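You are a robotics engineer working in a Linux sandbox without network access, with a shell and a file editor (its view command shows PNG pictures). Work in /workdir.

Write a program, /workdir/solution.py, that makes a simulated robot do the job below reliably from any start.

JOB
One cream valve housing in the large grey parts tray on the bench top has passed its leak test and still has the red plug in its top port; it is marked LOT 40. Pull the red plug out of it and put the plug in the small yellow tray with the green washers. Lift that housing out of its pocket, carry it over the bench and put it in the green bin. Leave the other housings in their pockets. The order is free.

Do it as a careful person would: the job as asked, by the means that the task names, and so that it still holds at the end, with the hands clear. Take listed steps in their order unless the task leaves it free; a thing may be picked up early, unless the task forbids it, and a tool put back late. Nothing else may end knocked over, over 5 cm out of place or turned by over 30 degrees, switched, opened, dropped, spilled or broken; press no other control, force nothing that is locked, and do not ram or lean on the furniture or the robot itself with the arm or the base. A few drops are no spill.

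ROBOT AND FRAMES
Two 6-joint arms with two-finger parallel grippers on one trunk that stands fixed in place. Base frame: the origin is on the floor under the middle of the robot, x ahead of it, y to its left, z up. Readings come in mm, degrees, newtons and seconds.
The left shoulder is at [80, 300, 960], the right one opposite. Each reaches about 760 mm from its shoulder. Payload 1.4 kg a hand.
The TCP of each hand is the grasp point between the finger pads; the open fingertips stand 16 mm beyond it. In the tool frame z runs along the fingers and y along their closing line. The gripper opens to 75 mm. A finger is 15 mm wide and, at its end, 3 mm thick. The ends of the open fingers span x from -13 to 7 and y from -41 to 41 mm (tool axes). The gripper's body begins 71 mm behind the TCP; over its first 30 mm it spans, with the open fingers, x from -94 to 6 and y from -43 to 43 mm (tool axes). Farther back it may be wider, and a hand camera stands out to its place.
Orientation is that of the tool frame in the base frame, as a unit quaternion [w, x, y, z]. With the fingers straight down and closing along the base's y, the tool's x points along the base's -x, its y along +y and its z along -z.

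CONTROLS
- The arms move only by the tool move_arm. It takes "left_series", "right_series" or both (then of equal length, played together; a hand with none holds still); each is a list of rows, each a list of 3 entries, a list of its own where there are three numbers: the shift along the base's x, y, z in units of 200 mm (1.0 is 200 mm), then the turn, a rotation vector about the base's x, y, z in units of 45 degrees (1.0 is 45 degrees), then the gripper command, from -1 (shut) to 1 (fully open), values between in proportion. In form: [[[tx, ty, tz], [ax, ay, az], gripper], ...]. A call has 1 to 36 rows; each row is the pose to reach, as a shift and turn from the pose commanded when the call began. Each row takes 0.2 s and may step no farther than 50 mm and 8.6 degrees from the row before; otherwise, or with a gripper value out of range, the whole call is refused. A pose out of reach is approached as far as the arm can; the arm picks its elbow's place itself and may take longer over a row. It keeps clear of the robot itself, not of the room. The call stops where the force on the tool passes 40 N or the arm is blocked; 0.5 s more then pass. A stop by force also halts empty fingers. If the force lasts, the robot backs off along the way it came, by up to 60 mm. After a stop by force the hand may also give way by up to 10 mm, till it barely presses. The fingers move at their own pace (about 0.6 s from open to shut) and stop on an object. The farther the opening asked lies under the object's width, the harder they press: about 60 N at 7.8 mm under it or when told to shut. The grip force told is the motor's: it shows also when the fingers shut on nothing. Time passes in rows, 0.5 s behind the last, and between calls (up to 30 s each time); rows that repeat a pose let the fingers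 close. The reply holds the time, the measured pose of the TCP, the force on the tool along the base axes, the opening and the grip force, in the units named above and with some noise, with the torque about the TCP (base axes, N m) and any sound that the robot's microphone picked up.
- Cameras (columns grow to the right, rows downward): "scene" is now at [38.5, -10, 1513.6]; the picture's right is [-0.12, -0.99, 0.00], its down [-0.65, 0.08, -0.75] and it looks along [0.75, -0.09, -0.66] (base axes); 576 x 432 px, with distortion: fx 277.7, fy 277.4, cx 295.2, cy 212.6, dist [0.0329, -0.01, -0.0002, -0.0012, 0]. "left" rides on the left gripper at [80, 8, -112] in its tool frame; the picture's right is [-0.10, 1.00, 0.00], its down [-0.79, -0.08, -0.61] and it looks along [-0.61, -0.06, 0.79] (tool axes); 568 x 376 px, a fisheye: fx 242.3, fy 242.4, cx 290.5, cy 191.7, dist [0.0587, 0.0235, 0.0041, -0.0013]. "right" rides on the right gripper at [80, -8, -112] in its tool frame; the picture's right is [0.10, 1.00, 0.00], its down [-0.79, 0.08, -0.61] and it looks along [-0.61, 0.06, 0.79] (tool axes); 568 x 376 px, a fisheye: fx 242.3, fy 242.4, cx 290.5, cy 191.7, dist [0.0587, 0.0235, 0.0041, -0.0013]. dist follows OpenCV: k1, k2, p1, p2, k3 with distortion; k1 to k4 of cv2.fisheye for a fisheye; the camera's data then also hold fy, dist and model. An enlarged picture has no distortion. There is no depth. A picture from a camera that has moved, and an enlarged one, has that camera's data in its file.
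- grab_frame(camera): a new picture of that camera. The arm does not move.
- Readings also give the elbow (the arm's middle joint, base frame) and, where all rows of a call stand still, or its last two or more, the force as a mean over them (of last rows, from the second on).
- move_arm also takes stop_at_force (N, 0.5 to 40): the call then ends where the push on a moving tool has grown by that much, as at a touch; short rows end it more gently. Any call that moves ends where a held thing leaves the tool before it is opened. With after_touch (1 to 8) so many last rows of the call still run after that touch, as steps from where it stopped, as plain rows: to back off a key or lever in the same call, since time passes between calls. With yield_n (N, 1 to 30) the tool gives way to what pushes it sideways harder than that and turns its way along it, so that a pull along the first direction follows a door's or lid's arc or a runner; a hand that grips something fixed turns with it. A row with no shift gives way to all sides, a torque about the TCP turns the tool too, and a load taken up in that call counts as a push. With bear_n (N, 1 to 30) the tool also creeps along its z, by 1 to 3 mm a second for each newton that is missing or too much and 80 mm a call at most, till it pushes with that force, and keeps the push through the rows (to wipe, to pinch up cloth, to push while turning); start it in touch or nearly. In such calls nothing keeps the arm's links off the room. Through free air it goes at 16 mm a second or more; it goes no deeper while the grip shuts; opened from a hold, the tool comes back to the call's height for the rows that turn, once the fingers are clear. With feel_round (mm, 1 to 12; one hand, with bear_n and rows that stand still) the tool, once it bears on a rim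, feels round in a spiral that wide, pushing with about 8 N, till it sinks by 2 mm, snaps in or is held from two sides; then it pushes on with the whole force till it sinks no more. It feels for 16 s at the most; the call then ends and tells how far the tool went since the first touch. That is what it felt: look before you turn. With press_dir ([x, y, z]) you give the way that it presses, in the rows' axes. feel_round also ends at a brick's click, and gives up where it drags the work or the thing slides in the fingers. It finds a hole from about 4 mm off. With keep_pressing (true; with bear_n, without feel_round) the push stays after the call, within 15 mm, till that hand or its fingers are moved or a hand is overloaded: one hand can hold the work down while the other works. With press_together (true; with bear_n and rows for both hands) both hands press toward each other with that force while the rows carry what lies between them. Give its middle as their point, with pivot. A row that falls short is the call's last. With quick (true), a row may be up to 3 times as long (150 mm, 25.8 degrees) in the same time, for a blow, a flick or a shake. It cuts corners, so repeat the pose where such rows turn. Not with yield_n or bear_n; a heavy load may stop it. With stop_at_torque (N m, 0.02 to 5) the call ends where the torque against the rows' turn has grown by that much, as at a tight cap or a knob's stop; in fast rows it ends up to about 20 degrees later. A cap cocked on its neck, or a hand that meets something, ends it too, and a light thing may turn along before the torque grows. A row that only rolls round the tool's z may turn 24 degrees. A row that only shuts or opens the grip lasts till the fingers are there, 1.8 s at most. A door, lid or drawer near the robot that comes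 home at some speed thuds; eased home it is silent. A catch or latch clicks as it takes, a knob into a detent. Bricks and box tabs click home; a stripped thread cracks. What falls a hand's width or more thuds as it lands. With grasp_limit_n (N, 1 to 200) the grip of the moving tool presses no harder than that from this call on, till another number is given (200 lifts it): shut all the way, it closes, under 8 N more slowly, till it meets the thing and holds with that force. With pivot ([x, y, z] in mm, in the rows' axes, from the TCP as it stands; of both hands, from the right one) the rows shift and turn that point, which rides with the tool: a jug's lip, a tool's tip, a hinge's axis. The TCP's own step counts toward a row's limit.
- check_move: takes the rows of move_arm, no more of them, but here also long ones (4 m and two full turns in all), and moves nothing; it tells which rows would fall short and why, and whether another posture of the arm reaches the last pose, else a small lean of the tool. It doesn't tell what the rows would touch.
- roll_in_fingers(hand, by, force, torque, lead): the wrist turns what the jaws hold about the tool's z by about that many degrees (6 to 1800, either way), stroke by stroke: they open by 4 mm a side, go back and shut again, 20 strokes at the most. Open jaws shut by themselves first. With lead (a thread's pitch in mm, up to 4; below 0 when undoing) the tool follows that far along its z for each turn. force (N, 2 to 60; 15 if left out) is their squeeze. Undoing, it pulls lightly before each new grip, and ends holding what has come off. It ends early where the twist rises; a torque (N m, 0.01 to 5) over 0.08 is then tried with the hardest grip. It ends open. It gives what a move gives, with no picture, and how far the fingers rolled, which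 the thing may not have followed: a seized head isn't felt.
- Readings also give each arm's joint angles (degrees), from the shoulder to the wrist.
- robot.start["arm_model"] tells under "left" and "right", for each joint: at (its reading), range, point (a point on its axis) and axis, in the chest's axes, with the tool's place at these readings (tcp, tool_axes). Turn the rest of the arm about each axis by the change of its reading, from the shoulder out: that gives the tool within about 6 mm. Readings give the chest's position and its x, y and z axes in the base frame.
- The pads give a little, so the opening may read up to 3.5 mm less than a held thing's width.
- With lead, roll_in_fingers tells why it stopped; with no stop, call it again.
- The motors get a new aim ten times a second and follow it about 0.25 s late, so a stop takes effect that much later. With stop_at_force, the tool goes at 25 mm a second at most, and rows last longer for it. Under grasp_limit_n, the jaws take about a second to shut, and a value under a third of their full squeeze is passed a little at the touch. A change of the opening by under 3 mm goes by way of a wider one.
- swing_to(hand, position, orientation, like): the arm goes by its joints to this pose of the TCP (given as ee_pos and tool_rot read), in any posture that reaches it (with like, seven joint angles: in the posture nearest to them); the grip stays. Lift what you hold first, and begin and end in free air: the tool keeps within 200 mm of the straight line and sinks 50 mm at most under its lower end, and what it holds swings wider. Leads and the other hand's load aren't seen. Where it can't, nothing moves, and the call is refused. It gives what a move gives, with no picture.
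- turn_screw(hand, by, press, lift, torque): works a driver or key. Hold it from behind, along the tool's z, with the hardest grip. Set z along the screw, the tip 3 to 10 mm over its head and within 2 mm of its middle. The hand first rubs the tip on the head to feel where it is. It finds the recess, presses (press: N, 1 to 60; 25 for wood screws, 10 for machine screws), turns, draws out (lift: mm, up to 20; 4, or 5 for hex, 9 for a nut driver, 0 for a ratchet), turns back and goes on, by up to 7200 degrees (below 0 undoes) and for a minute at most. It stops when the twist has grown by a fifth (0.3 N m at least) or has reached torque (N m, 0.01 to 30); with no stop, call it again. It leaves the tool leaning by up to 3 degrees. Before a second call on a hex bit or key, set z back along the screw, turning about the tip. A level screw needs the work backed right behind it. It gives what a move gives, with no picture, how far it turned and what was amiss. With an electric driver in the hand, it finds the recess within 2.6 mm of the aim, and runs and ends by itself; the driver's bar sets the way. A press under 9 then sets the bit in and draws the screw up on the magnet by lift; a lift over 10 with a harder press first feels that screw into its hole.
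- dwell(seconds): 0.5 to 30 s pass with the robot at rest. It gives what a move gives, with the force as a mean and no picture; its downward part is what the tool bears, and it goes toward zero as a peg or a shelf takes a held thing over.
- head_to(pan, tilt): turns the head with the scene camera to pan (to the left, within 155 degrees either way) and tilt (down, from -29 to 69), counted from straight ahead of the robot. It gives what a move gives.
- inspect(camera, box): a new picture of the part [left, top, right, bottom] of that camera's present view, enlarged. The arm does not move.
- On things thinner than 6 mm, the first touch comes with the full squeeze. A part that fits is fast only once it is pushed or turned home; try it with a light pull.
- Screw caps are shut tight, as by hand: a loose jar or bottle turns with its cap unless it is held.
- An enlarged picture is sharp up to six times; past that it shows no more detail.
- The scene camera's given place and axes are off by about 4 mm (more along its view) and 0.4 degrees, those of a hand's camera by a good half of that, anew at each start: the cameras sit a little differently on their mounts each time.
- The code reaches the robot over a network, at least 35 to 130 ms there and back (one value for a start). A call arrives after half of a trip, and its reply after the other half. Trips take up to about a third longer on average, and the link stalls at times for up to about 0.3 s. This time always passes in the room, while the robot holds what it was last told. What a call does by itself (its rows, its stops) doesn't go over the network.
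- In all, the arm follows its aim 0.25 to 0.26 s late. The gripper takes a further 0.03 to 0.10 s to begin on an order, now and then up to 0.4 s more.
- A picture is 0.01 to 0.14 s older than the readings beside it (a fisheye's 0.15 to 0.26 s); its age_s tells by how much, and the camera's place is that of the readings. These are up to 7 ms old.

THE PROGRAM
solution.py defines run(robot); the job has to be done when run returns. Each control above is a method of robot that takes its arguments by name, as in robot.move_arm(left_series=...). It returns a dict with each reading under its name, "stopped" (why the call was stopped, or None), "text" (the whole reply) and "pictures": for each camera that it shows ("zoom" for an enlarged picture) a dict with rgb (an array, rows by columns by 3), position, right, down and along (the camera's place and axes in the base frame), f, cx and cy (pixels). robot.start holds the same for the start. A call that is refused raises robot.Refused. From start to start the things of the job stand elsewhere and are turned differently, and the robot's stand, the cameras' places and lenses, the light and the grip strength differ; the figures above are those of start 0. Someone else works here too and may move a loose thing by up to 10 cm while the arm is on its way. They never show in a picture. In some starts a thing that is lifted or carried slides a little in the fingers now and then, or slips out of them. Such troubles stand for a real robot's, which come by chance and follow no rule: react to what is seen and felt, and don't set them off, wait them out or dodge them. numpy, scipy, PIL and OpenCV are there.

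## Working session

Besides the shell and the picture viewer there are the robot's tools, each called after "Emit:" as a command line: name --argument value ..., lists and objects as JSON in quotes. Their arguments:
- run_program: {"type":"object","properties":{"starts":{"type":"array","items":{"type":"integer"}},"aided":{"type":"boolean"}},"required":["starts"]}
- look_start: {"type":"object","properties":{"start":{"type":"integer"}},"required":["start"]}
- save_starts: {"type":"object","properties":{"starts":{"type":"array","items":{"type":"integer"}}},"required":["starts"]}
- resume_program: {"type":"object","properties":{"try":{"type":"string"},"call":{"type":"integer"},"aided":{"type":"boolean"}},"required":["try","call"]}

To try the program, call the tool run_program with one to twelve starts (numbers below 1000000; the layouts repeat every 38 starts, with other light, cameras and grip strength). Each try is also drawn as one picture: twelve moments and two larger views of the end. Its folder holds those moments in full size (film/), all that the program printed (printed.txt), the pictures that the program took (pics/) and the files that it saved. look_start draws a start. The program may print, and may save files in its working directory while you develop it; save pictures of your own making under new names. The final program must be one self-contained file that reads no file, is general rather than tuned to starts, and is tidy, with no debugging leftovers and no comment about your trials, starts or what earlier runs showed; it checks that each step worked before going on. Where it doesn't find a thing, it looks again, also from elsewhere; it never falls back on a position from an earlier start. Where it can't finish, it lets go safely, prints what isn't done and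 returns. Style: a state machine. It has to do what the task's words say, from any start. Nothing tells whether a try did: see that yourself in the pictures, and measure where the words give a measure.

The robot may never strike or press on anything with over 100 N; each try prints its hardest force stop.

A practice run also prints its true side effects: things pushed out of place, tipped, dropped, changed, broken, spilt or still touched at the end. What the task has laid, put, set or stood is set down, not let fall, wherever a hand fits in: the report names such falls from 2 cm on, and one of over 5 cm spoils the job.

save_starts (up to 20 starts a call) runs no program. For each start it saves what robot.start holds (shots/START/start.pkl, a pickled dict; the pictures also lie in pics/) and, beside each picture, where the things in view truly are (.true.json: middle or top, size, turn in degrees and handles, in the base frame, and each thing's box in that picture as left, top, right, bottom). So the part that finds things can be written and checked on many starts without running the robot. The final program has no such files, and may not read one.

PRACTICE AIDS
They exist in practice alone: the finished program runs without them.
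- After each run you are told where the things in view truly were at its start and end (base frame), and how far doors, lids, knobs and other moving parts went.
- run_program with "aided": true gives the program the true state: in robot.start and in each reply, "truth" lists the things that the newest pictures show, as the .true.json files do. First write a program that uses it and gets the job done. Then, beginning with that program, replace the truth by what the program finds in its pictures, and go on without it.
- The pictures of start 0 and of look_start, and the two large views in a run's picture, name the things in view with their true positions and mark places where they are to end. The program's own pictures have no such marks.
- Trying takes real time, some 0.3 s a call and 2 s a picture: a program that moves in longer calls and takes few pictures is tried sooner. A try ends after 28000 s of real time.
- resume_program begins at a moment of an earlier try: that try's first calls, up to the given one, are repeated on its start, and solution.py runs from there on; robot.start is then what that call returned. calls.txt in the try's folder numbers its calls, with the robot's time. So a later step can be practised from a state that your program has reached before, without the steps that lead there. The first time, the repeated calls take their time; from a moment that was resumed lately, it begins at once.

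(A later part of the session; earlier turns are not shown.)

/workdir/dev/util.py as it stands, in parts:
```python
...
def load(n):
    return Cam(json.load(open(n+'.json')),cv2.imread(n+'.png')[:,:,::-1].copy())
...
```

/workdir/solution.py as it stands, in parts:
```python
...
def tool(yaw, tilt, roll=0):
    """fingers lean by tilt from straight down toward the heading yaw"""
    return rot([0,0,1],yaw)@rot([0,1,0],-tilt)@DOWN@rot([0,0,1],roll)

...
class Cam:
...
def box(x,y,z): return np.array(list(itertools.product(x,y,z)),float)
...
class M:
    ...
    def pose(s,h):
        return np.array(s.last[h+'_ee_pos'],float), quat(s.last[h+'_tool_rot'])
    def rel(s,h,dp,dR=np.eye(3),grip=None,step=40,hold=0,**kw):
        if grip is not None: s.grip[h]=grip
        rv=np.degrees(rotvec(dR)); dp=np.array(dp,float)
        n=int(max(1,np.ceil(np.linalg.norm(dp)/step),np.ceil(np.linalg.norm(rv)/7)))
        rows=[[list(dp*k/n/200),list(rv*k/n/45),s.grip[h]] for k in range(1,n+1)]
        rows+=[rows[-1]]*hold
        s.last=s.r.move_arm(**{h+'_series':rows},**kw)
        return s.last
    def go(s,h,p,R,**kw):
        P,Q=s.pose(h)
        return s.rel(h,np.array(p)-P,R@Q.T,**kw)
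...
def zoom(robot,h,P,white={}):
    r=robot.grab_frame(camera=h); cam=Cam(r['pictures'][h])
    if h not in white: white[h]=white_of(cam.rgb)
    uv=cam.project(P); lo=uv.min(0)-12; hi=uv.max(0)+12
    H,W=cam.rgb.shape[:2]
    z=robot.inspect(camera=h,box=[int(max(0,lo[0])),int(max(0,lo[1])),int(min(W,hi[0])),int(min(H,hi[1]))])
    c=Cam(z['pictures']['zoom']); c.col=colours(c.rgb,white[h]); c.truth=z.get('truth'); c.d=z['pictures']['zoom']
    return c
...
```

```bash
cd /workdir && cat dev/shape.py dev/handm.py dev/mv.py dev/e7.py dev/util.py
```

```text
HP=dict(sx0=-70,sy=25,sz0=-36,sz1=-14, bx0=-23,bx1=46,by=23.5,bz1=14.5, rx1=74,ry=18,rz0=-45, ux0=46,ux1=74,uy=14,uz=40,
 hx0=11,hy=15.5,hz=31, tx0=-74,tx1=-37,tr=19,tz=19,tx2=-18,tr2=12.5, ex=45,ey=8,ez=45,er=7.5, pr=14, px=-5,
 fz0=28.7,fz1=30.5,fr=14.5,tw=10,tt=1.7,ttop=45.5, railx=-61,railz=14,raily=22, ftx0=-20,ftx1=-3,ftx2=43,fty=22,ftz=-52,tw2=1.5)
def housing(p,foot=True):
    q=type('q',(),p)
    return [rounded((q.sx0,q.bx1),(-q.sy,q.sy),(q.sz0,q.sz1),7), rounded((q.bx0,q.bx1),(-q.by,q.by),(q.sz1-1,q.bz1),4),
      box((q.bx1-1,q.rx1),(-q.ry,q.ry),(q.rz0 if foot else -38,q.bz1)), box((q.ux0,q.ux1),(-q.uy,q.uy),(q.bz1-1,q.uz)),
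      np.vstack([box((q.hx0,q.ux0+1),(-q.hy,q.hy),(q.bz1-1,q.hz-3)),box((q.hx0+3,q.ux0+1),(3-q.hy,q.hy-3),(q.hz,))]), lathe(2,(q.px,0),((q.bz1-1,q.pr),(q.fz0,q.pr))),
      lathe(0,(0,q.tz),((q.tx0,q.tr),(q.tx1,q.tr),(q.tx2,q.tr2))), lathe(1,(q.ex,q.ez),((q.ey-1.5,q.er),(q.ey+1.5,q.er)),10),
      box((q.railx,q.bx0+1),(-q.raily,q.raily),(q.railz-1.5,q.railz+1.5))]+(
      [np.vstack([box((q.ftx0,q.ftx2),(-q.fty,q.fty),(q.sz0+1,)),box((q.ftx1,q.ftx2),(-q.fty,q.fty),(q.ftz,))])] if foot else [])
def plug(p):
    q=type('q',(),p)
    return [lathe(2,(q.px,0),((q.fz0,q.fr),(q.fz1,q.fr)),24),box((q.px-q.tt,q.px+q.tt),(-q.tw,q.tw),(q.fz1-.5,q.ttop))]
HP.update({'sx0': -70.0, 'sy': 26.2, 'sz0': -37.5, 'sz1': -18.0, 'bx0': -22.2, 'bx1': 47.4, 'by': 22.7, 'bz1': 15.2, 'rx1': 74.0, 'ry': 17.8, 'rz0': -41.4, 'ux0': 45.9, 'ux1': 73.9, 'uy': 13.7, 'uz': 39.5, 'hx0': 10.4, 'hy': 16.4, 'hz': 31.1, 'tx0': -74.0, 'tx1': -37.2, 'tr': 17.8, 'tz': 17.9, 'tx2': -18.2, 'tr2': 11.9, 'ex': 45.4, 'ey': 8.5, 'ez': 42.5, 'er': 8.6, 'pr': 13.8, 'px': -5.1, 'fz0': 28.6, 'fz1': 30.5, 'fr': 14.3, 'tw': 9.8, 'tt': 1.5, 'ttop': 45.5, 'railx': -57.7, 'railz': 11.0, 'raily': 23.4, 'ftx0': -16.6, 'ftx1': 4.6, 'ftx2': 46.3, 'fty': 25.9, 'ftz': -51.5, 'tw2': 1.5})
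def hand_pieces(w, side):
    out=[]
    for s in (1,-1):
        prof=[(7,16,3),(-13,16,3),(-87,-51,22),(7,-51,22)]
        out.append(np.array([(x,s*(w/2+k*t),z) for x,z,t in prof for k in (0,1)]))
        out.append(box((-100,7),(s*w/2,s*(w/2+29)),(-70,-51)))
    out.append(box((-98,6),(-45,45),(-101,-59)))
    out.append(lathe(2,(-43,0),((-101,33),(-200,33)),8))
    out.append(box((-135,-43),(-36,36),(-215,-135)))
    out.append(box((-85,-5),(-42,42),(-280,-200)))
    out.append(np.vstack([box((-20,-10),(-7,7),(-142,-128)),box((85,95),(side*8-7,side*8+7),(-129,-115))]))
    out.append(box((76,106),(side*8-13,side*8+13),(-138,-106)))
    return out
def surface(solid,spacing=8):
    out=[]
    for a,b,_,_ in solid.edges:
        out.append(np.linspace(a,b,int(np.linalg.norm(b-a)/spacing)+2))
    return np.unique(np.vstack(out).round(1),axis=0)
def gap(solid,P):
    return np.min([(P@pl[:,:3].T+pl[:,3]).max(1) for pl in solid.planes],axis=0)
def grasp(x,z,pitch,rear=False):
    return frame(tool(180 if rear else 0,pitch),[x,0,z])
def quat(q):
    return Rot.from_quat([q[1],q[2],q[3],q[0]]).as_matrix()

class M:
    def __init__(s, robot):
        s.r=robot; s.last=robot.start
        s.grip={'left':1.,'right':1.}
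    def pose(s,h):
        return np.array(s.last[h+'_ee_pos'],float), quat(s.last[h+'_tool_rot'])
    def rel(s,h,dp,dR=np.eye(3),grip=None,step=40,hold=0,**kw):
        if grip is not None: s.grip[h]=grip
        rv=np.degrees(rotvec(dR)); dp=np.array(dp,float)
        n=int(max(1,np.ceil(np.linalg.norm(dp)/step),np.ceil(np.linalg.norm(rv)/7)))
        rows=[[list(dp*k/n/200),list(rv*k/n/45),s.grip[h]] for k in range(1,n+1)]
        rows+=[rows[-1]]*hold
        s.last=s.r.move_arm(**{h+'_series':rows},**kw)
        return s.last
    def go(s,h,p,R,**kw):
        P,Q=s.pose(h)
        return s.rel(h,np.array(p)-P,R@Q.T,**kw)
    def T(s,h):
        P,Q=s.pose(h); return frame(Q,P)
    def settle(s,h,T,tol=1.0,n=6,**kw):
        for i in range(n):
            r=s.go(h,T[:3,3],T[:3,:3],**kw)
            if np.linalg.norm(s.pose(h)[0]-T[:3,3])<tol or r['stopped']: break
        return r
def zoom(robot,h,P,white={}):
    r=robot.grab_frame(camera=h); cam=Cam(r['pictures'][h])
    if h not in white: white[h]=white_of(cam.rgb)
    uv=cam.project(P); lo=uv.min(0)-12; hi=uv.max(0)+12
    H,W=cam.rgb.shape[:2]
    z=robot.inspect(camera=h,box=[int(max(0,lo[0])),int(max(0,lo[1])),int(min(W,hi[0])),int(min(H,hi[1]))])
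    c=Cam(z['pictures']['zoom']); c.col=colours(c.rgb,white[h]); c.truth=z.get('truth'); c.d=z['pictures']['zoom']
    return c
def extra(r):
    return [l for l in r['text'].split('\n') if not any(l.startswith(k) for k in ('time','left_','right_','chest','head','left joints','right joints'))]
def tr(t,names=('valve housing','red port plug')):
    return [(x['name'][:5],x['centre'],x['yaw'],x['tilt']) for x in t if x['name'] in names and not (x['name']=='valve housing' and x['centre'][1]>300 and x['centre'][2]==960)]
def rep(m,h,tag=''):
    r=m.last; print(tag,r['time'],r[h+'_ee_pos'],'F',r[h+'_ft_force'],'M',r[h+'_wrist_torque'],'w',r[h+'_grip_width'],r[h+'_gripper_force'],r['stopped'],extra(r))
np.set_printoptions(precision=1,suppress=True,linewidth=160)
def both(m,goals,n=3,gain=1,**kw):
    ser={};cmd={}
    for h,T in goals.items():
        P,Q=m.pose(h); dp=gain*(T[:3,3]-P); rv=gain*np.degrees(rotvec(T[:3,:3]@Q.T)); cmd[h]=np.r_[dp,rv]
        ser[h+'_series']=[[list(dp*k/n/200),list(rv*k/n/45),m.grip[h]] for k in range(1,n+1)]
    m.last=m.r.move_arm(**ser,**kw); return cmd
def run(robot):
    m=M(robot); m.grip={'left':-1,'right':-1}
    L=m.T('left');R=m.T('right'); ax=(R@inv(frame(tool(90,50))))[:3,2]; tot={'left':0,'right':0}
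    for i in range(22):
        c=both(m,{'left':L,'right':frame(p=ax*12)@R})
        for h,T in (('left',L),('right',R)):
            tot[h]=tot[h]+c[h]; P,Q=m.pose(h)
            print(h[0],'cmd',tot[h].round(),'d',(P-T[:3,3]).round(),np.degrees(rotvec(Q@T[:3,:3].T)).round(),'F',m.last[h+'_ft_force'],m.last[h+'_wrist_torque'],m.last[h+'_grip_width'])
        t=tr(robot.grab_frame(camera='right')['truth']); print('   ',t,m.last['stopped'],extra(m.last))
        if (m.pose('right')[0]-R[:3,3]-m.pose('left')[0]+L[:3,3])@ax>22: break
    c=zoom(robot,'right',apply(m.T('right'),box((-25,25),(-25,25),(-10,40))))
exec(open('/workdir/dev/kin.py').read()); exec(open('/workdir/dev/cam.py').read())
import json,pickle,glob
np.set_printoptions(precision=1,suppress=True,linewidth=160)
def load(n):
    return Cam(json.load(open(n+'.json')),cv2.imread(n+'.png')[:,:,::-1].copy())
def box_edges(c,size,yaw=0):
    R=rot([0,0,1],yaw); s=np.array(size)/2; out=[]
    import itertools
    C=[np.array(k) for k in itertools.product((-1,1),repeat=3)]
    for a in C:
        for b in C:
            if np.abs(a-b).sum()==2 and (a<=b).all(): out.append(np.array(c)+(np.linspace(a,b,12)*s)@R.T)
    return out
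def draw(im,cam,lines,col=(255,0,255),k=1):
    for l in lines:
        uv=(cam.project(l)+.5)*k-.5
        cv2.polylines(im,[np.clip(uv*16,-1e6,1e6).astype(np.int32)],False,col,1,cv2.LINE_AA,4)
def grid(ims,n,path):
    h=max(i.shape[0] for i in ims);w=max(i.shape[1] for i in ims)
    o=np.zeros((h*((len(ims)+n-1)//n),w*n,3),np.uint8)
    for k,i in enumerate(ims): o[k//n*h:k//n*h+i.shape[0],k%n*w:k%n*w+i.shape[1]]=i if i.ndim==3 else i[...,None]
    cv2.imwrite(path,o[:,:,::-1])
exec(open('/workdir/dev/fit.py').read())
def show(cam,T,layers,reach=3):
    im=cam.rgb.copy()
    for s,fg,un,sp,hd in layers:
        W,N,d,w,blind,uv,dv=measure(cam,T,s,fg,un,reach,sp,hd)
        for a,b,ww in zip(uv,dv,w):
            cv2.circle(im,tuple(int(v) for v in np.round(a)),1,(255,0,255) if ww>.3 else (0,0,255),-1)
    return im
```

Emit:
resume_program --try "010_start0" --call 140 --aided true

```text
start 0: the program ran to its end; ended at 121 s after 32 calls; force stops 0; side effects: housing plugged is still touched; housing plugged/cap is still touched; picture: runs/011_start0/film.png
truly, at the start (base frame, mm): valve housing middle [526.0, 163.0, 960.0], turned 0.0 degrees; red port plug middle [521.0, 163.0, 993.0], turned 0.0 degrees; yellow small parts tray middle [555.0, -14.0, 912.0], turned -42.0 degrees; green parts bin middle [535.0, -275.0, 962.0], turned 8.0 degrees; valve housing middle [526.0, 373.0, 960.0], turned 0.0 degrees; parts tray middle [575.0, 320.0, 911.0], turned 90.0 degrees; valve housing middle [526.0, 478.0, 960.0], turned 0.0 degrees; top spares drawer middle [567.0, -363.0, 762.0], slid to 0.0 (shut 0.0, open 400.0); fibre sealing washer middle [561.0, -51.0, 905.0], turned -42.0 degrees; top tool drawer middle [567.0, 82.0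, 762.0], slid to 0.0 (shut 0.0, open 400.0); fibre sealing washer middle [516.0, -6.0, 905.0], turned -42.0 degrees; fibre sealing washer middle [520.0, -7.0, 908.0], turned -42.0 degrees; fibre sealing washer middle [547.0, 22.0, 905.0], turned -42.0 degrees; fibre sealing washer middle [547.0, -17.0, 905.0], turned -42.0 degrees; second spares drawer middle [561.0, -363.0, 589.0], slid to 0.0 (shut 0.0, open 400.0); fibre sealing washer middle [589.0, -22.0, 908.0], turned -42.0 degrees
truly, at the end (base frame, mm): valve housing middle [476.0, 39.0, 981.0], turned -47.0 degrees; red port plug middle [469.0, 29.0, 1084.0], turned -48.0 degrees; yellow small parts tray middle [555.0, -14.0, 912.0], turned -42.0 degrees; green parts bin middle [535.0, -275.0, 962.0], turned 8.0 degrees; fibre sealing washer middle [516.0, -6.0, 905.0], turned -42.0 degrees; fibre sealing washer middle [520.0, -7.0, 908.0], turned -42.0 degrees; fibre sealing washer middle [547.0, 22.0, 905.0], turned -42.0 degrees; fibre sealing washer middle [547.0, -17.0, 905.0], turned -42.0 degrees; fibre sealing washer middle [561.0, -51.0, 905.0], turned -42.0 degrees; fibre sealing washer middle [589.0, -22.0, 909.0], turned -42.0 degrees; fibre sealing washer middle [592.0, -22.0, 906.0], turned -42.0 degrees; top tool drawer middle [567.0, 82.0, 762.0], slid to 0.0 (shut 0.0, open 400.0); parts tray middle [575.0, 320.0, 911.0], turned 90.0 degrees; valve housing middle [525.0, 373.0, 960.0], turned 0.0 degrees; valve housing middle [526.0, 478.0, 960.0], turned 0.0 degrees; second tool drawer middle [561.0, 82.0, 589.0], slid to 0.0 (shut 0.0, open 400.0)
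truly, parts that move: top spares drawer slides from 0 (shut) to 400 (open) mm: 0 at the start, 0 to 0 on the way, 0 at the end; top tool drawer slides from 0 (shut) to 400 (open) mm: 0 at the start, 0 to 0 on the way, 0 at the end; second spares drawer slides from 0 (shut) to 400 (open) mm: 0 at the start, 0 to 0 on the way, 0 at the end; second tool drawer slides from 0 (shut) to 400 (open) mm: 0 at the start, 0 to 0 on the way, 0 at the end
2, 0.11, -0.09] 37.6
r cmd [-3.  2. 40.  4. -3.  1.] d [-2. -3.  9.] [-0.  0.  0.] F [3.0, 1.7, -4.7] [0.1, -0.29, -0.03] 3.2
    [('valve', [477.0, 15.0, 1023.0], -50.0, 12), ('red p', [468.0, 15.0, 1055.0], -50.0, 11)] None []
l cmd [ -2.  15. -37.   6.   5.   2.] d [ 0. -3.  4.] [-0. -1. -0.] F [-3.1, 1.3, 4.6] [-0.21, 0.25, -0.18] 37.6
r cmd [-4.  2. 43.  4. -3.  1.] d [-2. -4.  9.] [-0.  0. -0.] F [8.2, 3.3, -1.5] [0.15, -0.26, 0.1] 3.2
    [('valve', [477.0, 14.0, 1021.0], -49.0, 12), ('red p', [468.0, 13.0, 1054.0], -50.0, 11)] None []
l cmd [ -2.  18. -41.   6.   6.   2.] d [ 1. -3.  4.] [-1. -1. -0.] F [-2.2, -0.9, 4.4] [-0.16, 0.2, -0.05] 37.6
r cmd [-3.  4. 46.  4. -3.  1.] d [-2. -4.  8.] [-0.  0. -0.] F [0.6, -1.3, -7.4] [0.22, -0.39, 0.06] 3.2
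    [('valve', [477.0, 13.0, 1022.0], -50.0, 11), ('red p', [468.0, 13.0, 1054.0], -50.0, 11)] None []
l cmd [ -3.  21. -45.   7.   6.   3.] d [ 1. -3.  4.] [-1. -0. -0.] F [-2.8, -0.5, 5.3] [-0.18, 0.1, -0.05] 37.6
r cmd [-3.  6. 49.  5. -4.  1.] d [-2. -4.  9.] [-0.  0. -0.] F [3.5, 1.8, -5.6] [-0.04, -0.27, -0.14] 3.2
    [('valve', [477.0, 13.0, 1022.0], -50.0, 11), ('red p', [468.0, 13.0, 1054.0], -50.0, 11)] None []
l cmd [ -3.  24. -49.   7.   7.   3.] d [ 1. -3.  4.] [-1. -1. -1.] F [-2.3, -1.2, 5.8] [-0.19, 0.16, -0.06] 37.6
r cmd [-3.  8. 51.  5. -4.  2.] d [-2. -4.  9.] [-0.  0. -0.] F [0.8, -0.5, -8.5] [0.08, -0.35, -0.12] 3.2
    [('valve', [477.0, 13.0, 1022.0], -50.0, 11), ('red p', [468.0, 13.0, 1054.0], -50.0, 11)] None []
l cmd [ -4.  27. -52.   8.   8.   4.] d [ 1. -3.  4.] [-1. -1. -0.] F [-3.4, 0.3, 4.9] [-0.33, 0.13, -0.18] 37.6
r cmd [-3.  9. 54.  5. -4.  2.] d [-2. -4.  9.] [-0.  0. -0.] F [0.2, -1.6, -8.2] [0.12, -0.38, -0.06] 3.2
    [('valve', [477.0, 13.0, 1022.0], -50.0, 11), ('red p', [468.0, 13.0, 1054.0], -50.0, 11)] None []
l cmd [ -5.  29. -56.   9.   8.   4.] d [ 1. -2.  4.] [-1. -0. -0.] F [-4.7, 0.0, 3.9] [-0.35, 0.06, -0.23] 37.6
r cmd [-3. 11. 56.  6. -5.  2.] d [-2. -3. 10.] [-0.  0. -0.] F [-1.4, -2.3, -11.0] [0.09, -0.39, -0.11] 3.2
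    [('valve', [477.0, 14.0, 1022.0], -50.0, 11), ('red p', [469.0, 14.0, 1055.0], -50.0, 11)] None []
l cmd [ -6.  31. -59.   9.   8.   5.] d [ -2.  19. -33.] [5. 4. 3.] F [-4.6, 1.5, -1.4] [-0.26, -0.01, -0.14] 37.5
r cmd [-3. 12. 58.  6. -5.  3.] d [-2.  8. 36.] [ 3. -2.  2.] F [1.3, -0.5, -3.6] [-0.18, 0.03, 0.0] 3.2
    [('valve', [476.0, 39.0, 981.0], -47.0, 12), ('red p', [469.0, 28.0, 1083.0], -48.0, 16)] None ['heard: pop']
```

```bash
cd /workdir && cat runs/011_start0/printed.txt
```

```text
l cmd [0. 0. 0. 0. 0. 0.] d [-1. -2.  0.] [-0.  0. -0.] F [2.3, 0.6, 0.5] [0.0, 0.23, -0.05] 37.6
r cmd [-2. -2. 12.  0.  0.  0.] d [-2. -2.  1.] [-1.  1. -0.] F [-1.7, 0.2, -3.1] [0.16, -0.25, 0.01] 3.2
    [('valve', [475.0, 17.0, 1015.0], -49.0, 11), ('red p', [467.0, 16.0, 1048.0], -50.0, 10)] None []
l cmd [ 1.  2. -0.  0. -0.  0.] d [-0. -3.  5.] [-1. -1. -0.] F [2.0, -0.4, 0.2] [0.05, 0.37, -0.04] 37.6
r cmd [-2. -3. 22.  1. -1.  0.] d [-2. -3.  7.] [-1.  1. -0.] F [-1.3, -1.0, -3.9] [0.1, -0.25, -0.05] 3.2
    [('valve', [476.0, 15.0, 1021.0], -49.0, 11), ('red p', [468.0, 15.0, 1054.0], -50.0, 10)] None []
l cmd [ 2.  5. -5.  1.  0.  1.] d [-0. -3.  5.] [-1. -1. -0.] F [-2.3, 2.0, -2.4] [-0.19, 0.27, -0.14] 37.6
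r cmd [-1. -2. 27.  2. -1.  0.] d [-1. -4.  8.] [-1.  0. -0.] F [3.7, 1.8, -1.9] [0.11, -0.29, 0.05] 3.2
    [('valve', [477.0, 15.0, 1022.0], -49.0, 11), ('red p', [468.0, 15.0, 1055.0], -50.0, 11)] None []
l cmd [  2.   8. -11.   2.   1.   1.] d [ 1. -2.  5.] [-1. -1. -0.] F [-0.9, -0.4, 0.5] [-0.06, 0.27, -0.01] 37.6
r cmd [-2. -1. 30.  2. -2.  1.] d [-1. -4.  9.] [-1.  0. -0.] F [2.2, 2.3, -2.5] [0.01, -0.32, -0.14] 3.2
    [('valve', [477.0, 15.0, 1022.0], -49.0, 11), ('red p', [468.0, 15.0, 1055.0], -50.0, 11)] None []
l cmd [  1.  10. -16.   3.   2.   1.] d [ 1. -2.  5.] [-1. -1. -0.] F [-1.7, -0.9, 0.1] [-0.11, 0.2, 0.0] 37.6
r cmd [-3.  1. 33.  3. -2.  1.] d [-2. -3.  9.] [-0.  0. -0.] F [3.2, 1.9, -3.3] [-0.04, -0.23, -0.07] 3.2
    [('valve', [477.0, 15.0, 1022.0], -49.0, 12), ('red p', [468.0, 15.0, 1055.0], -50.0, 11)] None []
l cmd [  1.  12. -21.   4.   3.   1.] d [ 1. -1.  6.] [-1. -1. -0.] F [-3.7, 0.5, 0.2] [-0.19, 0.13, 0.02] 37.6
r cmd [-3.  1. 36.  3. -2.  1.] d [-2. -3.  9.] [-0.  0.  0.] F [1.1, 0.4, -4.4] [0.03, -0.24, -0.01] 3.2
    [('valve', [476.0, 15.0, 1022.0], -50.0, 11), ('red p', [468.0, 15.0, 1055.0], -50.0, 11)] None []
l cmd [  0.  13. -27.   5.   4.   2.] d [ 1. -1.  5.] [-0. -1. -0.] F [-2.3, 0.2, 2.2] [-0.11, 0.21, -0.01] 37.6
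r cmd [-3.  2. 38.  4. -2.  1.] d [-2. -3.  9.] [-0.  0.  0.] F [4.5, 3.3, -3.3] [0.01, -0.24, -0.07] 3.2
    [('valve', [476.0, 15.0, 1023.0], -50.0, 12), ('red p', [468.0, 15.0, 1055.0], -50.0, 11)] None []
l cmd [ -1.  14. -32.   5.   4.   2.] d [ 1. -1.  5.] [-0. -1. -0.] F [-4.4, 1.5, 1.3] [-0.2, 0.11, -0.09] 37.6
r cmd [-3.  2. 40.  4. -3.  1.] d [-2. -3.  9.] [-0.  0.  0.] F [3.0, 1.7, -4.7] [0.1, -0.29, -0.03] 3.2
    [('valve', [477.0, 15.0, 1023.0], -50.0, 12), ('red p', [468.0, 15.0, 1055.0], -50.0, 11)] None []
l cmd [ -2.  15. -37.   6.   5.   2.] d [ 0. -3.  4.] [-0. -1. -0.] F [-3.1, 1.3, 4.6] [-0.21, 0.25, -0.18] 37.6
r cmd [-4.  2. 43.  4. -3.  1.] d [-2. -4.  9.] [-0.  0. -0.] F [8.2, 3.3, -1.5] [0.15, -0.26, 0.1] 3.2
    [('valve', [477.0, 14.0, 1021.0], -49.0, 12), ('red p', [468.0, 13.0, 1054.0], -50.0, 11)] None []
l cmd [ -2.  18. -41.   6.   6.   2.] d [ 1. -3.  4.] [-1. -1. -0.] F [-2.2, -0.9, 4.4] [-0.16, 0.2, -0.05] 37.6
r cmd [-3.  4. 46.  4. -3.  1.] d [-2. -4.  8.] [-0.  0. -0.] F [0.6, -1.3, -7.4] [0.22, -0.39, 0.06] 3.2
    [('valve', [477.0, 13.0, 1022.0], -50.0, 11), ('red p', [468.0, 13.0, 1054.0], -50.0, 11)] None []
l cmd [ -3.  21. -45.   7.   6.   3.] d [ 1. -3.  4.] [-1. -0. -0.] F [-2.8, -0.5, 5.3] [-0.18, 0.1, -0.05] 37.6
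r cmd [-3.  6. 49.  5. -4.  1.] d [-2. -4.  9.] [-0.  0. -0.] F [3.5, 1.8, -5.6] [-0.04, -0.27, -0.14] 3.2
    [('valve', [477.0, 13.0, 1022.0], -50.0, 11), ('red p', [468.0, 13.0, 1054.0], -50.0, 11)] None []
l cmd [ -3.  24. -49.   7.   7.   3.] d [ 1. -3.  4.] [-1. -1. -1.] F [-2.3, -1.2, 5.8] [-0.19, 0.16, -0.06] 37.6
r cmd [-3.  8. 51.  5. -4.  2.] d [-2. -4.  9.] [-0.  0. -0.] F [0.8, -0.5, -8.5] [0.08, -0.35, -0.12] 3.2
    [('valve', [477.0, 13.0, 1022.0], -50.0, 11), ('red p', [468.0, 13.0, 1054.0], -50.0, 11)] None []
l cmd [ -4.  27. -52.   8.   8.   4.] d [ 1. -3.  4.] [-1. -1. -0.] F [-3.4, 0.3, 4.9] [-0.33, 0.13, -0.18] 37.6
r cmd [-3.  9. 54.  5. -4.  2.] d [-2. -4.  9.] [-0.  0. -0.] F [0.2, -1.6, -8.2] [0.12, -0.38, -0.06] 3.2
    [('valve', [477.0, 13.0, 1022.0], -50.0, 11), ('red p', [468.0, 13.0, 1054.0], -50.0, 11)] None []
l cmd [ -5.  29. -56.   9.   8.   4.] d [ 1. -2.  4.] [-1. -0. -0.] F [-4.7, 0.0, 3.9] [-0.35, 0.06, -0.23] 37.6
r cmd [-3. 11. 56.  6. -5.  2.] d [-2. -3. 10.] [-0.  0. -0.] F [-1.4, -2.3, -11.0] [0.09, -0.39, -0.11] 3.2
    [('valve', [477.0, 14.0, 1022.0], -50.0, 11), ('red p', [469.0, 14.0, 1055.0], -50.0, 11)] None []
l cmd [ -6.  31. -59.   9.   8.   5.] d [ -2.  19. -33.] [5. 4. 3.] F [-4.6, 1.5, -1.4] [-0.26, -0.01, -0.14] 37.5
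r cmd [-3. 12. 58.  6. -5.  3.] d [-2.  8. 36.] [ 3. -2.  2.] F [1.3, -0.5, -3.6] [-0.18, 0.03, 0.0] 3.2
    [('valve', [476.0, 39.0, 981.0], -47.0, 12), ('red p', [469.0, 28.0, 1083.0], -48.0, 16)] None ['heard: pop']
```

View /workdir/runs/011_start0/film.png

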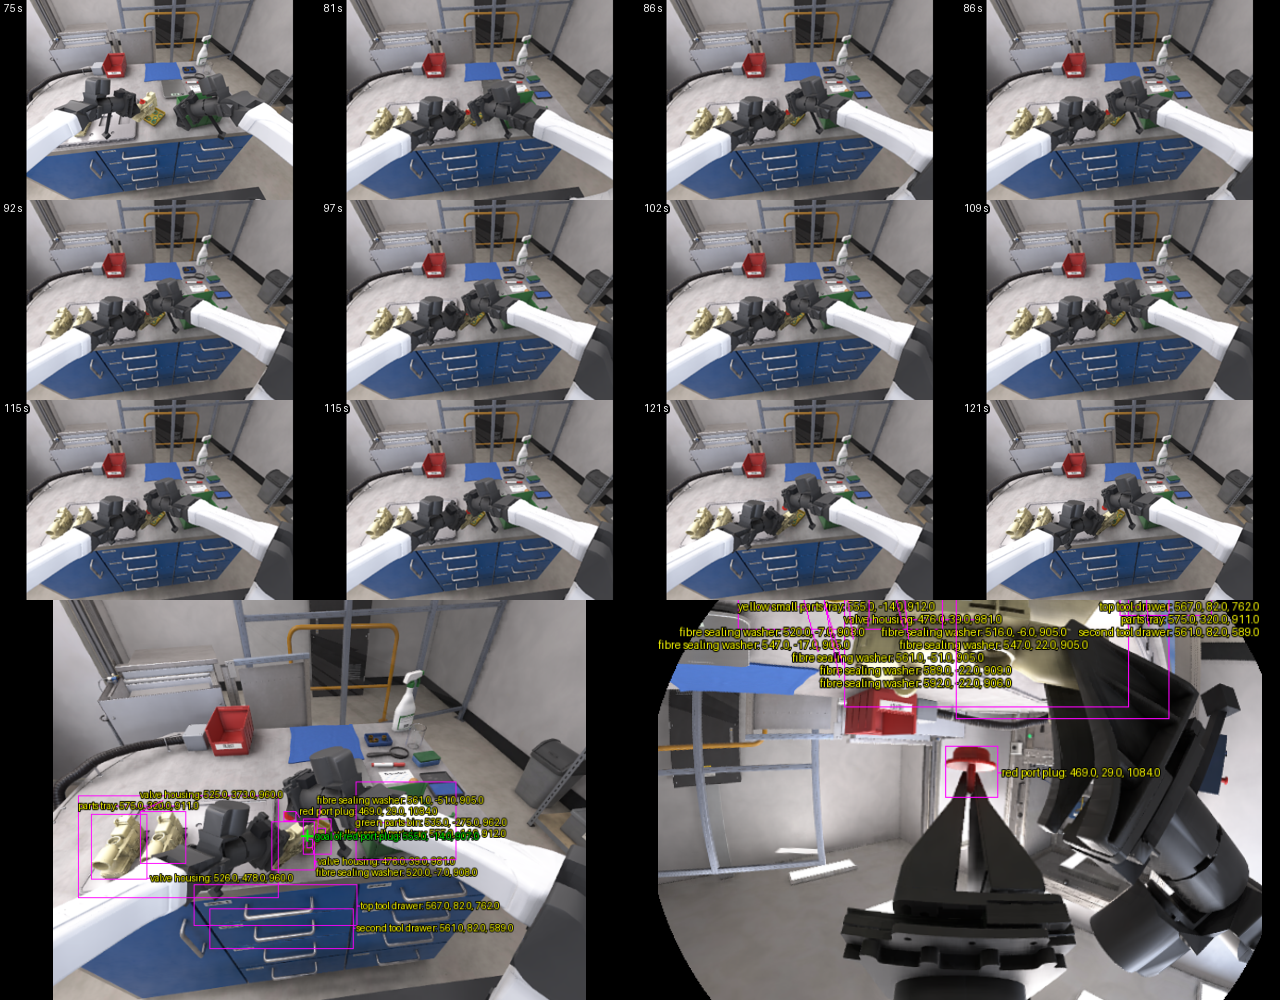

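```bash
cd /workdir && ls runs/002_start1/pics runs/004_start0/pics | head -80; cat dev/e1.py | head -40; python3 -c "
import pickle
s=pickle.load(open('shots/0/start.pkl','rb'))
print(s.keys()); print(s['arm_model']['right'])
import json; print(json.load(open('shots/0/pics/000_scene.true.json'))[:4] if True else 0)
" 2>&1 | cut -c1-1500; ls shots/0 shots/0/pics; nproc
```

```text
runs/002_start1/pics:
000_left.json
000_left.png
000_right.json
000_right.png
000_scene.json
000_scene.png

runs/004_start0/pics:
000_left.json
000_left.png
000_right.json
000_right.png
000_scene.json
000_scene.png
001_zoom.json
001_zoom.png
002_zoom.json
002_zoom.png
006_left.json
006_left.png
007_zoom.json
007_zoom.png
010_left.json
010_left.png
011_zoom.json
011_zoom.png
013_left.json
013_left.png
014_zoom.json
014_zoom.png
016_left.json
016_left.png
017_zoom.json
017_zoom.png
022_right.json
022_right.png
023_zoom.json
023_zoom.png
024_scene.json
024_scene.png
def run(robot):
    m=M(robot)
    print(robot.start.keys())
    r=robot.inspect(camera='scene',box=[160,205,256,295]); print(r['text'], r.keys(), {k:(v if k!='rgb' else v.shape) for k,v in r['pictures']['zoom'].items()})
    r=robot.inspect(camera='scene',box=[240,180,420,300])
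    r=m.rel('left',[0,0,200]); print(r['text'], list(r.get('pictures',{})))
    r=m.rel('right',[0,0,200]); print(r['text'])
    for p,R in (([430,163,1100],tool(0,35)),([500,163,1080],tool(0,50)),([380,163,1020],tool(0,60)),([430,270,1060],tool(-50,60))):
        r=m.go('left',p,R); print(r['text'])
        r=robot.grab_frame(camera='left'); print(r['text'])
        robot.inspect(camera='left',box=[190,30,390,230])
    r=m.go('left',[330,330,1100],tool(0,40))
    r=m.go('right',[400,-50,1100],tool(45,60))
    r=m.go('right',[500,20,1020],tool(75,70)); print(r['text'])
    r=robot.grab_frame(camera='right')
    robot.inspect(camera='right',box=[190,30,390,230])
    r=robot.grab_frame(camera='scene')
    r=m.go('right',[400,-50,1100],tool(45,60))
Traceback (most recent call last):
  File "<string>", line 5, in <module>
    import json; print(json.load(open('shots/0/pics/000_scene.true.json'))[:4] if True else 0)
                       ~~~~~~~~~~~~~~~~~~~~~~~~~~~~~~~~~~~~~~~~~~~~~~~~~~~^^^^
KeyError: slice(None, 4, None)
dict_keys(['stopped', 'text', 'time', 'left_ee_pos', 'left_tool_rot', 'left_ft_force', 'left_wrist_torque', 'left_grip_width', 'left_gripper_force', 'left_joint angles', 'left_elbow', 'right_ee_pos', 'right_tool_rot', 'right_ft_force', 'right_wrist_torque', 'right_grip_width', 'right_gripper_force', 'right_joint angles', 'right_elbow', 'chest position', 'chest axes', 'head pan, tilt', 'pictures', 'arm_model'])
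{'at': [0.09, 7.81, 0.0, 118.34, 53.31, 89.76, -0.21], 'range': [[-148.0, 173.0], [-88.0, 118.0], [0.0, 0.0], [2.0, 175.0], [-88.0, 88.0], [2.0, 178.0], [-118.0, 118.0]], 'point': [[60.0, -300.0, -40.9], [80.0, -299.9, 0.0], [80.0, -299.9, 0.0], [115.9, -299.9, 261.5], [349.1, -299.5, 165.5], [389.3, -299.5, 91.8], [350.1, -299.4, 56.2]], 'axis': [[0.0, 0.0, 1.0], [-0.0017, 1.0, 0.0], [0.0, 0.0, 0.0], [-0.0017, 1.0, 0.0], [-0.0017, 1.0, 0.0], [-1.0, -0.0017, -0.0095], [0.0094, 0.0041, -0.9999]], 'slides': [False, False, False, False, False, False, False], 'tcp': [307.4, -299.1, -75.2], 'tool_axes': [[-0.9999, -0.0054, -0.0095], [-0.0054, 1.0, 0.0041], [0.0094, 0.0041, -0.9999]]}
shots/0:
pics
start.pkl

shots/0/pics:
000_left.json
000_left.png
000_left.true.json
000_right.json
000_right.png
000_right.true.json
000_scene.json
000_scene.png
000_scene.true.json
2
```

```bash
cd /workdir && cat > dev/lay.py <<'E'
import json,numpy as np
LAY=[]
for n in range(40):
    t=json.load(open(f'/workdir/shots/{n}/pics/000_scene.true.json'))
    k=[v for v in t.values() if isinstance(v,list)][0]
    d={}
    for x in k: d.setdefault(x['name'],[]).append(x)
    LAY.append(d)
E
python3 -c "
exec(open('dev/lay.py').read())
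print(LAY[0]['green parts bin'], LAY[0].keys())
for n,d in enumerate(LAY):
    g=lambda k: (d[k][0]['centre'][:2],d[k][0]['yaw']) if k in d else None
    print(n,g('red port plug')[0] if g('red port plug') else None,g('yellow small parts tray'),g('green parts bin'))
" | sed 's/\.0//g'
```

```text
[{'name': 'green parts bin', 'centre': [535, -275, 962], 'size': [150, 235, 125], 'yaw': 8, 'tilt': 0, 'foot_top_z': [900, 1025], 'handles': [[552, -388, 965]], 'box': [323, 196, 410, 280]}] dict_keys(['valve housing', 'red port plug', 'yellow small parts tray', 'green parts bin', 'parts tray', 'top spares drawer', 'fibre sealing washer', 'top tool drawer', 'second spares drawer'])
0 [521, 163] ([555, -14], -42) ([535, -275], 8)
1 [521, 263] ([527, 40], 2) ([524, -227], -91)
2 [471, 113] ([557, -93], 92) ([448, -339], -140)
3 [471, 163] ([479, 5], -11) ([482, -191], -92)
4 [521, 213] ([609, 27], -107) ([561, -194], 88)
5 [571, 213] ([618, -16], -93) ([566, -257], -176)
6 [571, 163] ([558, -61], -81) ([514, -285], 176)
7 [521, 263] ([481, 15], 174) ([512, -216], -132)
8 [521, 213] ([485, 24], -62) ([553, -236], 160)
9 [471, 163] ([489, -25], -165) ([458, -287], -133)
10 [521, 163] ([501, 3], 80) ([525, -269], 41)
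11 [521, 163] ([508, -21], -40) ([536, -230], 177)
12 [471, 113] ([572, -85], 72) ([485, -327], -155)
13 [471, 213] ([503, 19], -172) ([495, -249], -95)
14 [521, 113] ([612, -36], 164) ([500, -310], -164)
15 [521, 163] ([539, -1], -125) ([501, -247], 134)
16 [521, 213] ([490, 65], -3) ([518, -211], 10)
17 [471, 163] ([456, -32], 74) ([428, -243], 9)
18 [521, 163] ([579, -4], 142) ([533, -230], -100)
19 [521, 163] ([485, -51], 25) ([506, -313], 72)
20 [571, 163] ([522, -31], -54) ([575, -323], -122)
21 [471, 113] ([530, -68], -102) ([516, -364], -167)
22 [521, 213] ([521, 14], -172) ([505, -199], 168)
23 [571, 162] ([607, -89], -123) ([580, -312], 5)
24 [521, 213] ([453, 29], -51) ([514, -252], -6)
25 [571, 163] ([586, 5], 149) ([575, -238], -114)
26 [471, 213] ([575, 13], 86) ([455, -243], -164)
27 [521, 213] ([602, -15], -161) ([496, -252], 69)
28 [521, 163] ([555, 11], 175) ([479, -206], 175)
29 [521, 213] ([537, 48], 129) ([506, -238], -83)
30 [571, 163] ([658, -18], 146) ([605, -254], -87)
31 [521, 163] ([561, 2], -21) ([544, -269], 84)
32 [471, 113] ([492, -81], -70) ([482, -268], 80)
33 [521, 163] ([609, -108], -46) ([501, -292], -101)
34 [521, 163] ([506, -33], -39) ([516, -248], 61)
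35 [521, 163] ([489, -151], -36) ([512, -323], 86)
36 [571, 163] ([567, -35], 112) ([564, -266], -14)
37 [521, 163] ([478, -12], 85) ([560, -231], -170)
38 [521, 163] ([555, -14], -42) ([535, -275], 8)
39 [521, 263] ([527, 40], 2) ([524, -227], -91)
```

```bash
cd /workdir && cat > dev/e8.py <<'E'
def run(robot):
    m=M(robot)
    t={x['name']:x for x in robot.start['truth']}
    P,Q=m.pose('right'); m.rel('right',[0,0,1034-P[2]])
    m.go('right',[330,-480,1130],tool(-10,45))
    r=robot.grab_frame(camera='scene'); cam=Cam(r['pictures']['scene'])
    for k in ('green parts bin','yellow small parts tray'):
        b=t[k]['box']; robot.inspect(camera='scene',box=[b[0]-8,b[1]-8,b[2]+8,b[3]+8])
    c=np.array(t['green parts bin']['centre'])
    m.go('right',[c[0]-90,c[1],1130],tool(0,40))
    zoom(robot,'right',c+box((-130,130),(-130,130),(-60,60)))
    c=np.array(t['yellow small parts tray']['centre'])
    m.go('right',[c[0]-90,c[1]-60,1120],tool(25,45))
    zoom(robot,'right',c+box((-80,80),(-80,80),(-10,10)))
E
cat dev/{kin,cam,fit,shape,handm,mv,e8}.py > solution.py
```

```text
(no output)
```

Emit:
run_program --starts '[1,4,9,10]' --aided true

```text
start 1: the program crashed; ended at 4 s after 3 calls; force stops 0; side effects: none; picture: runs/012_start1/film.png
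truly, at the start (base frame, mm): valve housing middle [526.0, 263.0, 960.0], turned 0.0 degrees; red port plug middle [521.0, 263.0, 993.0], turned 0.0 degrees; yellow small parts tray middle [527.0, 40.0, 912.0], turned 2.0 degrees; green parts bin middle [524.0, -227.0, 962.0], turned -91.0 degrees; valve housing middle [526.0, 473.0, 960.0], turned 0.0 degrees; top spares drawer middle [567.0, -263.0, 762.0], slid to 0.0 (shut 0.0, open 400.0); parts tray middle [575.0, 420.0, 911.0], turned 90.0 degrees; fibre sealing washer middle [496.0, 60.0, 905.0], turned 2.0 degrees; top tool drawer middle [567.0, 182.0, 762.0], slid to 0.0 (shut 0.0, open 400.0); fibre sealing washer middle [497.0, 21.0, 908.0], turned 2.0 degrees; fibre sealing washer middle [523.0, 32.0, 905.0], turned 2.0 degrees; fibre sealing washer middle [556.0, 58.0, 908.0], turned 2.0 degrees; valve housing middle [526.0, 578.0, 960.0], turned 0.0 degrees; fibre sealing washer middle [557.0, 18.0, 905.0], turned 2.0 degrees; second spares drawer middle [561.0, -263.0, 589.0], slid to 0.0 (shut 0.0, open 400.0); second tool drawer middle [561.0, 182.0, 589.0], slid to 0.0 (shut 0.0, open 400.0)
truly, at the end (base frame, mm): valve housing middle [526.0, 263.0, 960.0], turned 0.0 degrees; red port plug middle [521.0, 263.0, 993.0], turned 0.0 degrees; yellow small parts tray middle [527.0, 40.0, 912.0], turned 2.0 degrees; green parts bin middle [524.0, -227.0, 962.0], turned -91.0 degrees; valve housing middle [526.0, 473.0, 960.0], turned 0.0 degrees; parts tray middle [575.0, 420.0, 911.0], turned 90.0 degrees; fibre sealing washer middle [496.0, 60.0, 905.0], turned 2.0 degrees; top tool drawer middle [567.0, 182.0, 762.0], slid to 0.0 (shut 0.0, open 400.0); fibre sealing washer middle [497.0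, 21.0, 908.0], turned 2.0 degrees; fibre sealing washer middle [523.0, 32.0, 905.0], turned 2.0 degrees; fibre sealing washer middle [556.0, 58.0, 908.0], turned 2.0 degrees; fibre sealing washer middle [559.0, 60.0, 905.0], turned 2.0 degrees; valve housing middle [526.0, 578.0, 960.0], turned 0.0 degrees; fibre sealing washer middle [557.0, 18.0, 905.0], turned 2.0 degrees; second tool drawer middle [561.0, 182.0, 589.0], slid to 0.0 (shut 0.0, open 400.0)
truly, parts that move: top spares drawer slides from 0 (shut) to 400 (open) mm: 0 at the start, 0 to 0 on the way, 0 at the end; top tool drawer slides from 0 (shut) to 400 (open) mm: 0 at the start, 0 to 0 on the way, 0 at the end; second spares drawer slides from 0 (shut) to 400 (open) mm: 0 at the start, 0 to 0 on the way, 0 at the end; second tool drawer slides from 0 (shut) to 400 (open) mm: 0 at the start, 0 to 0 on the way, 0 at the end
Traceback (most recent call last):
  File "solution.py", line 285, in run
    b=t[k]['box']; robot.inspect(camera='scene',box=[b[0]-8,b[1]-8,b[2]+8,b[3]+8])
      ~~~~^^^^^^^
KeyError: 'box'

start 4: the program crashed; ended at 4 s after 3 calls; force stops 0; side effects: none; picture: runs/012_start4/film.png
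truly, at the start (base frame, mm): valve housing middle [526.0, 213.0, 960.0], turned 0.0 degrees; red port plug middle [521.0, 213.0, 993.0], turned 0.0 degrees; yellow small parts tray middle [609.0, 27.0, 912.0], turned -107.0 degrees; green parts bin middle [561.0, -194.0, 962.0], turned 88.0 degrees; valve housing middle [526.0, 423.0, 960.0], turned 0.0 degrees; parts tray middle [575.0, 370.0, 911.0], turned 90.0 degrees; top spares drawer middle [567.0, -313.0, 762.0], slid to 0.0 (shut 0.0, open 400.0); valve housing middle [526.0, 528.0, 960.0], turned 0.0 degrees; top tool drawer middle [567.0, 132.0, 762.0], slid to 0.0 (shut 0.0, open 400.0); fibre sealing washer middle [601.0, 62.0, 908.0], turned -107.0 degrees; second spares drawer middle [561.0, -313.0, 589.0], slid to 0.0 (shut 0.0, open 400.0); rubber stamp middle [700.0, -335.0, 939.0], turned -90.0 degrees; fibre sealing washer middle [603.0, 33.0, 905.0], turned -107.0 degrees; fibre sealing washer middle [638.0, 49.0, 905.0], turned -107.0 degrees; second tool drawer middle [561.0, 132.0, 589.0], slid to 0.0 (shut 0.0, open 400.0); fibre sealing washer middle [616.0, -7.0, 908.0], turned -107.0 degrees
truly, at the end (base frame, mm): valve housing middle [526.0, 213.0, 960.0], turned 0.0 degrees; red port plug middle [521.0, 213.0, 993.0], turned 0.0 degrees; yellow small parts tray middle [609.0, 27.0, 912.0], turned -107.0 degrees; green parts bin middle [561.0, -194.0, 962.0], turned 88.0 degrees; valve housing middle [526.0, 423.0, 960.0], turned 0.0 degrees; parts tray middle [575.0, 370.0, 911.0], turned 90.0 degrees; valve housing middle [526.0, 528.0, 960.0], turned 0.0 degrees; top tool drawer middle [567.0, 132.0, 762.0], slid to 0.0 (shut 0.0, open 400.0); fibre sealing washer middle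 [601.0, 62.0, 908.0], turned -107.0 degrees; fibre sealing washer middle [603.0, 33.0, 905.0], turned -107.0 degrees; fibre sealing washer middle [638.0, 49.0, 905.0], turned -107.0 degrees; second tool drawer middle [561.0, 132.0, 589.0], slid to 0.0 (shut 0.0, open 400.0); fibre sealing washer middle [616.0, -7.0, 908.0], turned -107.0 degrees; rubber stamp middle [700.0, -335.0, 939.0], turned -90.0 degrees
truly, parts that move: top spares drawer slides from 0 (shut) to 400 (open) mm: 0 at the start, 0 to 0 on the way, 0 at the end; top tool drawer slides from 0 (shut) to 400 (open) mm: 0 at the start, 0 to 0 on the way, 0 at the end; second spares drawer slides from 0 (shut) to 400 (open) mm: 0 at the start, 0 to 0 on the way, 0 at the end; second tool drawer slides from 0 (shut) to 400 (open) mm: 0 at the start, 0 to 0 on the way, 0 at the end
Traceback (most recent call last):
  File "solution.py", line 285, in run
    b=t[k]['box']; robot.inspect(camera='scene',box=[b[0]-8,b[1]-8,b[2]+8,b[3]+8])
      ~~~~^^^^^^^
KeyError: 'box'

start 9: the program crashed; ended at 3 s after 3 calls; force stops 0; side effects: none; picture: runs/012_start9/film.png
truly, at the start (base frame, mm): valve housing middle [476.0, 163.0, 960.0], turned 0.0 degrees; red port plug middle [471.0, 163.0, 993.0], turned 0.0 degrees; yellow small parts tray middle [489.0, -25.0, 912.0], turned -165.0 degrees; green parts bin middle [458.0, -287.0, 962.0], turned -133.0 degrees; valve housing middle [476.0, 373.0, 960.0], turned 0.0 degrees; parts tray middle [525.0, 320.0, 911.0], turned 90.0 degrees; valve housing middle [476.0, 478.0, 960.0], turned 0.0 degrees; fibre sealing washer middle [455.0, -10.0, 905.0], turned -165.0 degrees; fibre sealing washer middle [514.0, 0.0,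 908.0], turned -165.0 degrees; fibre sealing washer middle [491.0, -16.0, 905.0], turned -165.0 degrees; fibre sealing washer middle [465.0, -49.0, 908.0], turned -165.0 degrees; top spares drawer middle [517.0, -363.0, 762.0], slid to 0.0 (shut 0.0, open 400.0); fibre sealing washer middle [462.0, -52.0, 905.0], turned -165.0 degrees; top tool drawer middle [517.0, 82.0, 762.0], slid to 0.0 (shut 0.0, open 400.0); fibre sealing washer middle [523.0, -37.0, 905.0], turned -165.0 degrees; rubber stamp middle [650.0, -385.0, 939.0], turned -90.0 degrees
truly, at the end (base frame, mm): valve housing middle [476.0, 163.0, 960.0], turned 0.0 degrees; red port plug middle [471.0, 163.0, 993.0], turned 0.0 degrees; yellow small parts tray middle [489.0, -25.0, 912.0], turned -165.0 degrees; green parts bin middle [458.0, -287.0, 962.0], turned -133.0 degrees; valve housing middle [476.0, 373.0, 960.0], turned 0.0 degrees; parts tray middle [525.0, 320.0, 911.0], turned 90.0 degrees; valve housing middle [476.0, 478.0, 960.0], turned 0.0 degrees; fibre sealing washer middle [455.0, -10.0, 905.0], turned -165.0 degrees; fibre sealing washer middle [514.0, 0.0, 908.0], turned -165.0 degrees; fibre sealing washer middle [517.0, 3.0, 905.0], turned -165.0 degrees; fibre sealing washer middle [491.0, -16.0, 905.0], turned -165.0 degrees; rubber stamp middle [650.0, -385.0, 939.0], turned -90.0 degrees; fibre sealing washer middle [465.0, -49.0, 908.0], turned -165.0 degrees; fibre sealing washer middle [462.0, -52.0, 905.0], turned -165.0 degrees; top tool drawer middle [517.0, 82.0, 762.0], slid to 0.0 (shut 0.0, open 400.0); ink pad middle [695.0, -520.0, 908.0], turned -90.0 degrees
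truly, parts that move: top spares drawer slides from 0 (shut) to 400 (open) mm: 0 at the start, 0 to 0 on the way, 0 at the end; top tool drawer slides from 0 (shut) to 400 (open) mm: 0 at the start, 0 to 0 on the way, 0 at the end
Traceback (most recent call last):
  File "solution.py", line 285, in run
    b=t[k]['box']; robot.inspect(camera='scene',box=[b[0]-8,b[1]-8,b[2]+8,b[3]+8])
      ~~~~^^^^^^^
KeyError: 'box'

start 10: the program crashed; ended at 4 s after 3 calls; force stops 0; side effects: none; picture: runs/012_start10/film.png
truly, at the start (base frame, mm): valve housing middle [526.0, 163.0, 960.0], turned 0.0 degrees; red port plug middle [521.0, 163.0, 993.0], turned 0.0 degrees; yellow small parts tray middle [501.0, 3.0, 912.0], turned 80.0 degrees; green parts bin middle [525.0, -269.0, 962.0], turned 41.0 degrees; valve housing middle [526.0, 373.0, 960.0], turned 0.0 degrees; parts tray middle [575.0, 320.0, 911.0], turned 90.0 degrees; valve housing middle [526.0, 478.0, 960.0], turned 0.0 degrees; top spares drawer middle [567.0, -363.0, 762.0], slid to 0.0 (shut 0.0, open 400.0); fibre sealing washer middle [489.0, 35.0, 908.0], turned 80.0 degrees; fibre sealing washer middle [529.0, 28.0, 905.0], turned 80.0 degrees; top tool drawer middle [567.0, 82.0, 762.0], slid to 0.0 (shut 0.0, open 400.0); fibre sealing washer middle [508.0, -2.0, 905.0], turned 80.0 degrees; fibre sealing washer middle [475.0, -23.0, 905.0], turned 80.0 degrees; fibre sealing washer middle [513.0, -31.0, 908.0], turned 80.0 degrees; second spares drawer middle [561.0, -363.0, 589.0], slid to 0.0 (shut 0.0, open 400.0); rubber stamp middle [700.0, -385.0, 939.0], turned -90.0 degrees
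truly, at the end (base frame, mm): valve housing middle [526.0, 163.0, 960.0], turned 0.0 degrees; red port plug middle [521.0, 163.0, 993.0], turned 0.0 degrees; yellow small parts tray middle [501.0, 3.0, 912.0], turned 80.0 degrees; green parts bin middle [525.0, -269.0, 962.0], turned 41.0 degrees; valve housing middle [526.0, 373.0, 960.0], turned 0.0 degrees; parts tray middle [575.0, 320.0, 911.0], turned 90.0 degrees; valve housing middle [526.0, 478.0, 960.0], turned 0.0 degrees; fibre sealing washer middle [488.0, 39.0, 905.0], turned 80.0 degrees; fibre sealing washer middle [489.0, 35.0, 908.0], turned 80.0 degrees; fibre sealing washer middle [529.0, 28.0, 905.0], turned 80.0 degrees; top tool drawer middle [567.0, 82.0, 762.0], slid to 0.0 (shut 0.0, open 400.0); fibre sealing washer middle [508.0, -2.0, 905.0], turned 80.0 degrees; fibre sealing washer middle [475.0, -23.0, 905.0], turned 80.0 degrees; fibre sealing washer middle [513.0, -31.0, 908.0], turned 80.0 degrees; rubber stamp middle [700.0, -385.0, 939.0], turned -90.0 degrees; top spares drawer middle [567.0, -363.0, 762.0], slid to 0.0 (shut 0.0, open 400.0)
truly, parts that move: top spares drawer slides from 0 (shut) to 400 (open) mm: 0 at the start, 0 to 0 on the way, 0 at the end; top tool drawer slides from 0 (shut) to 400 (open) mm: 0 at the start, 0 to 0 on the way, 0 at the end; second spares drawer slides from 0 (shut) to 400 (open) mm: 0 at the start, 0 to 0 on the way, 0 at the end
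Traceback (most recent call last):
  File "solution.py", line 285, in run
    b=t[k]['box']; robot.inspect(camera='scene',box=[b[0]-8,b[1]-8,b[2]+8,b[3]+8])
      ~~~~^^^^^^^
KeyError: 'box'
```

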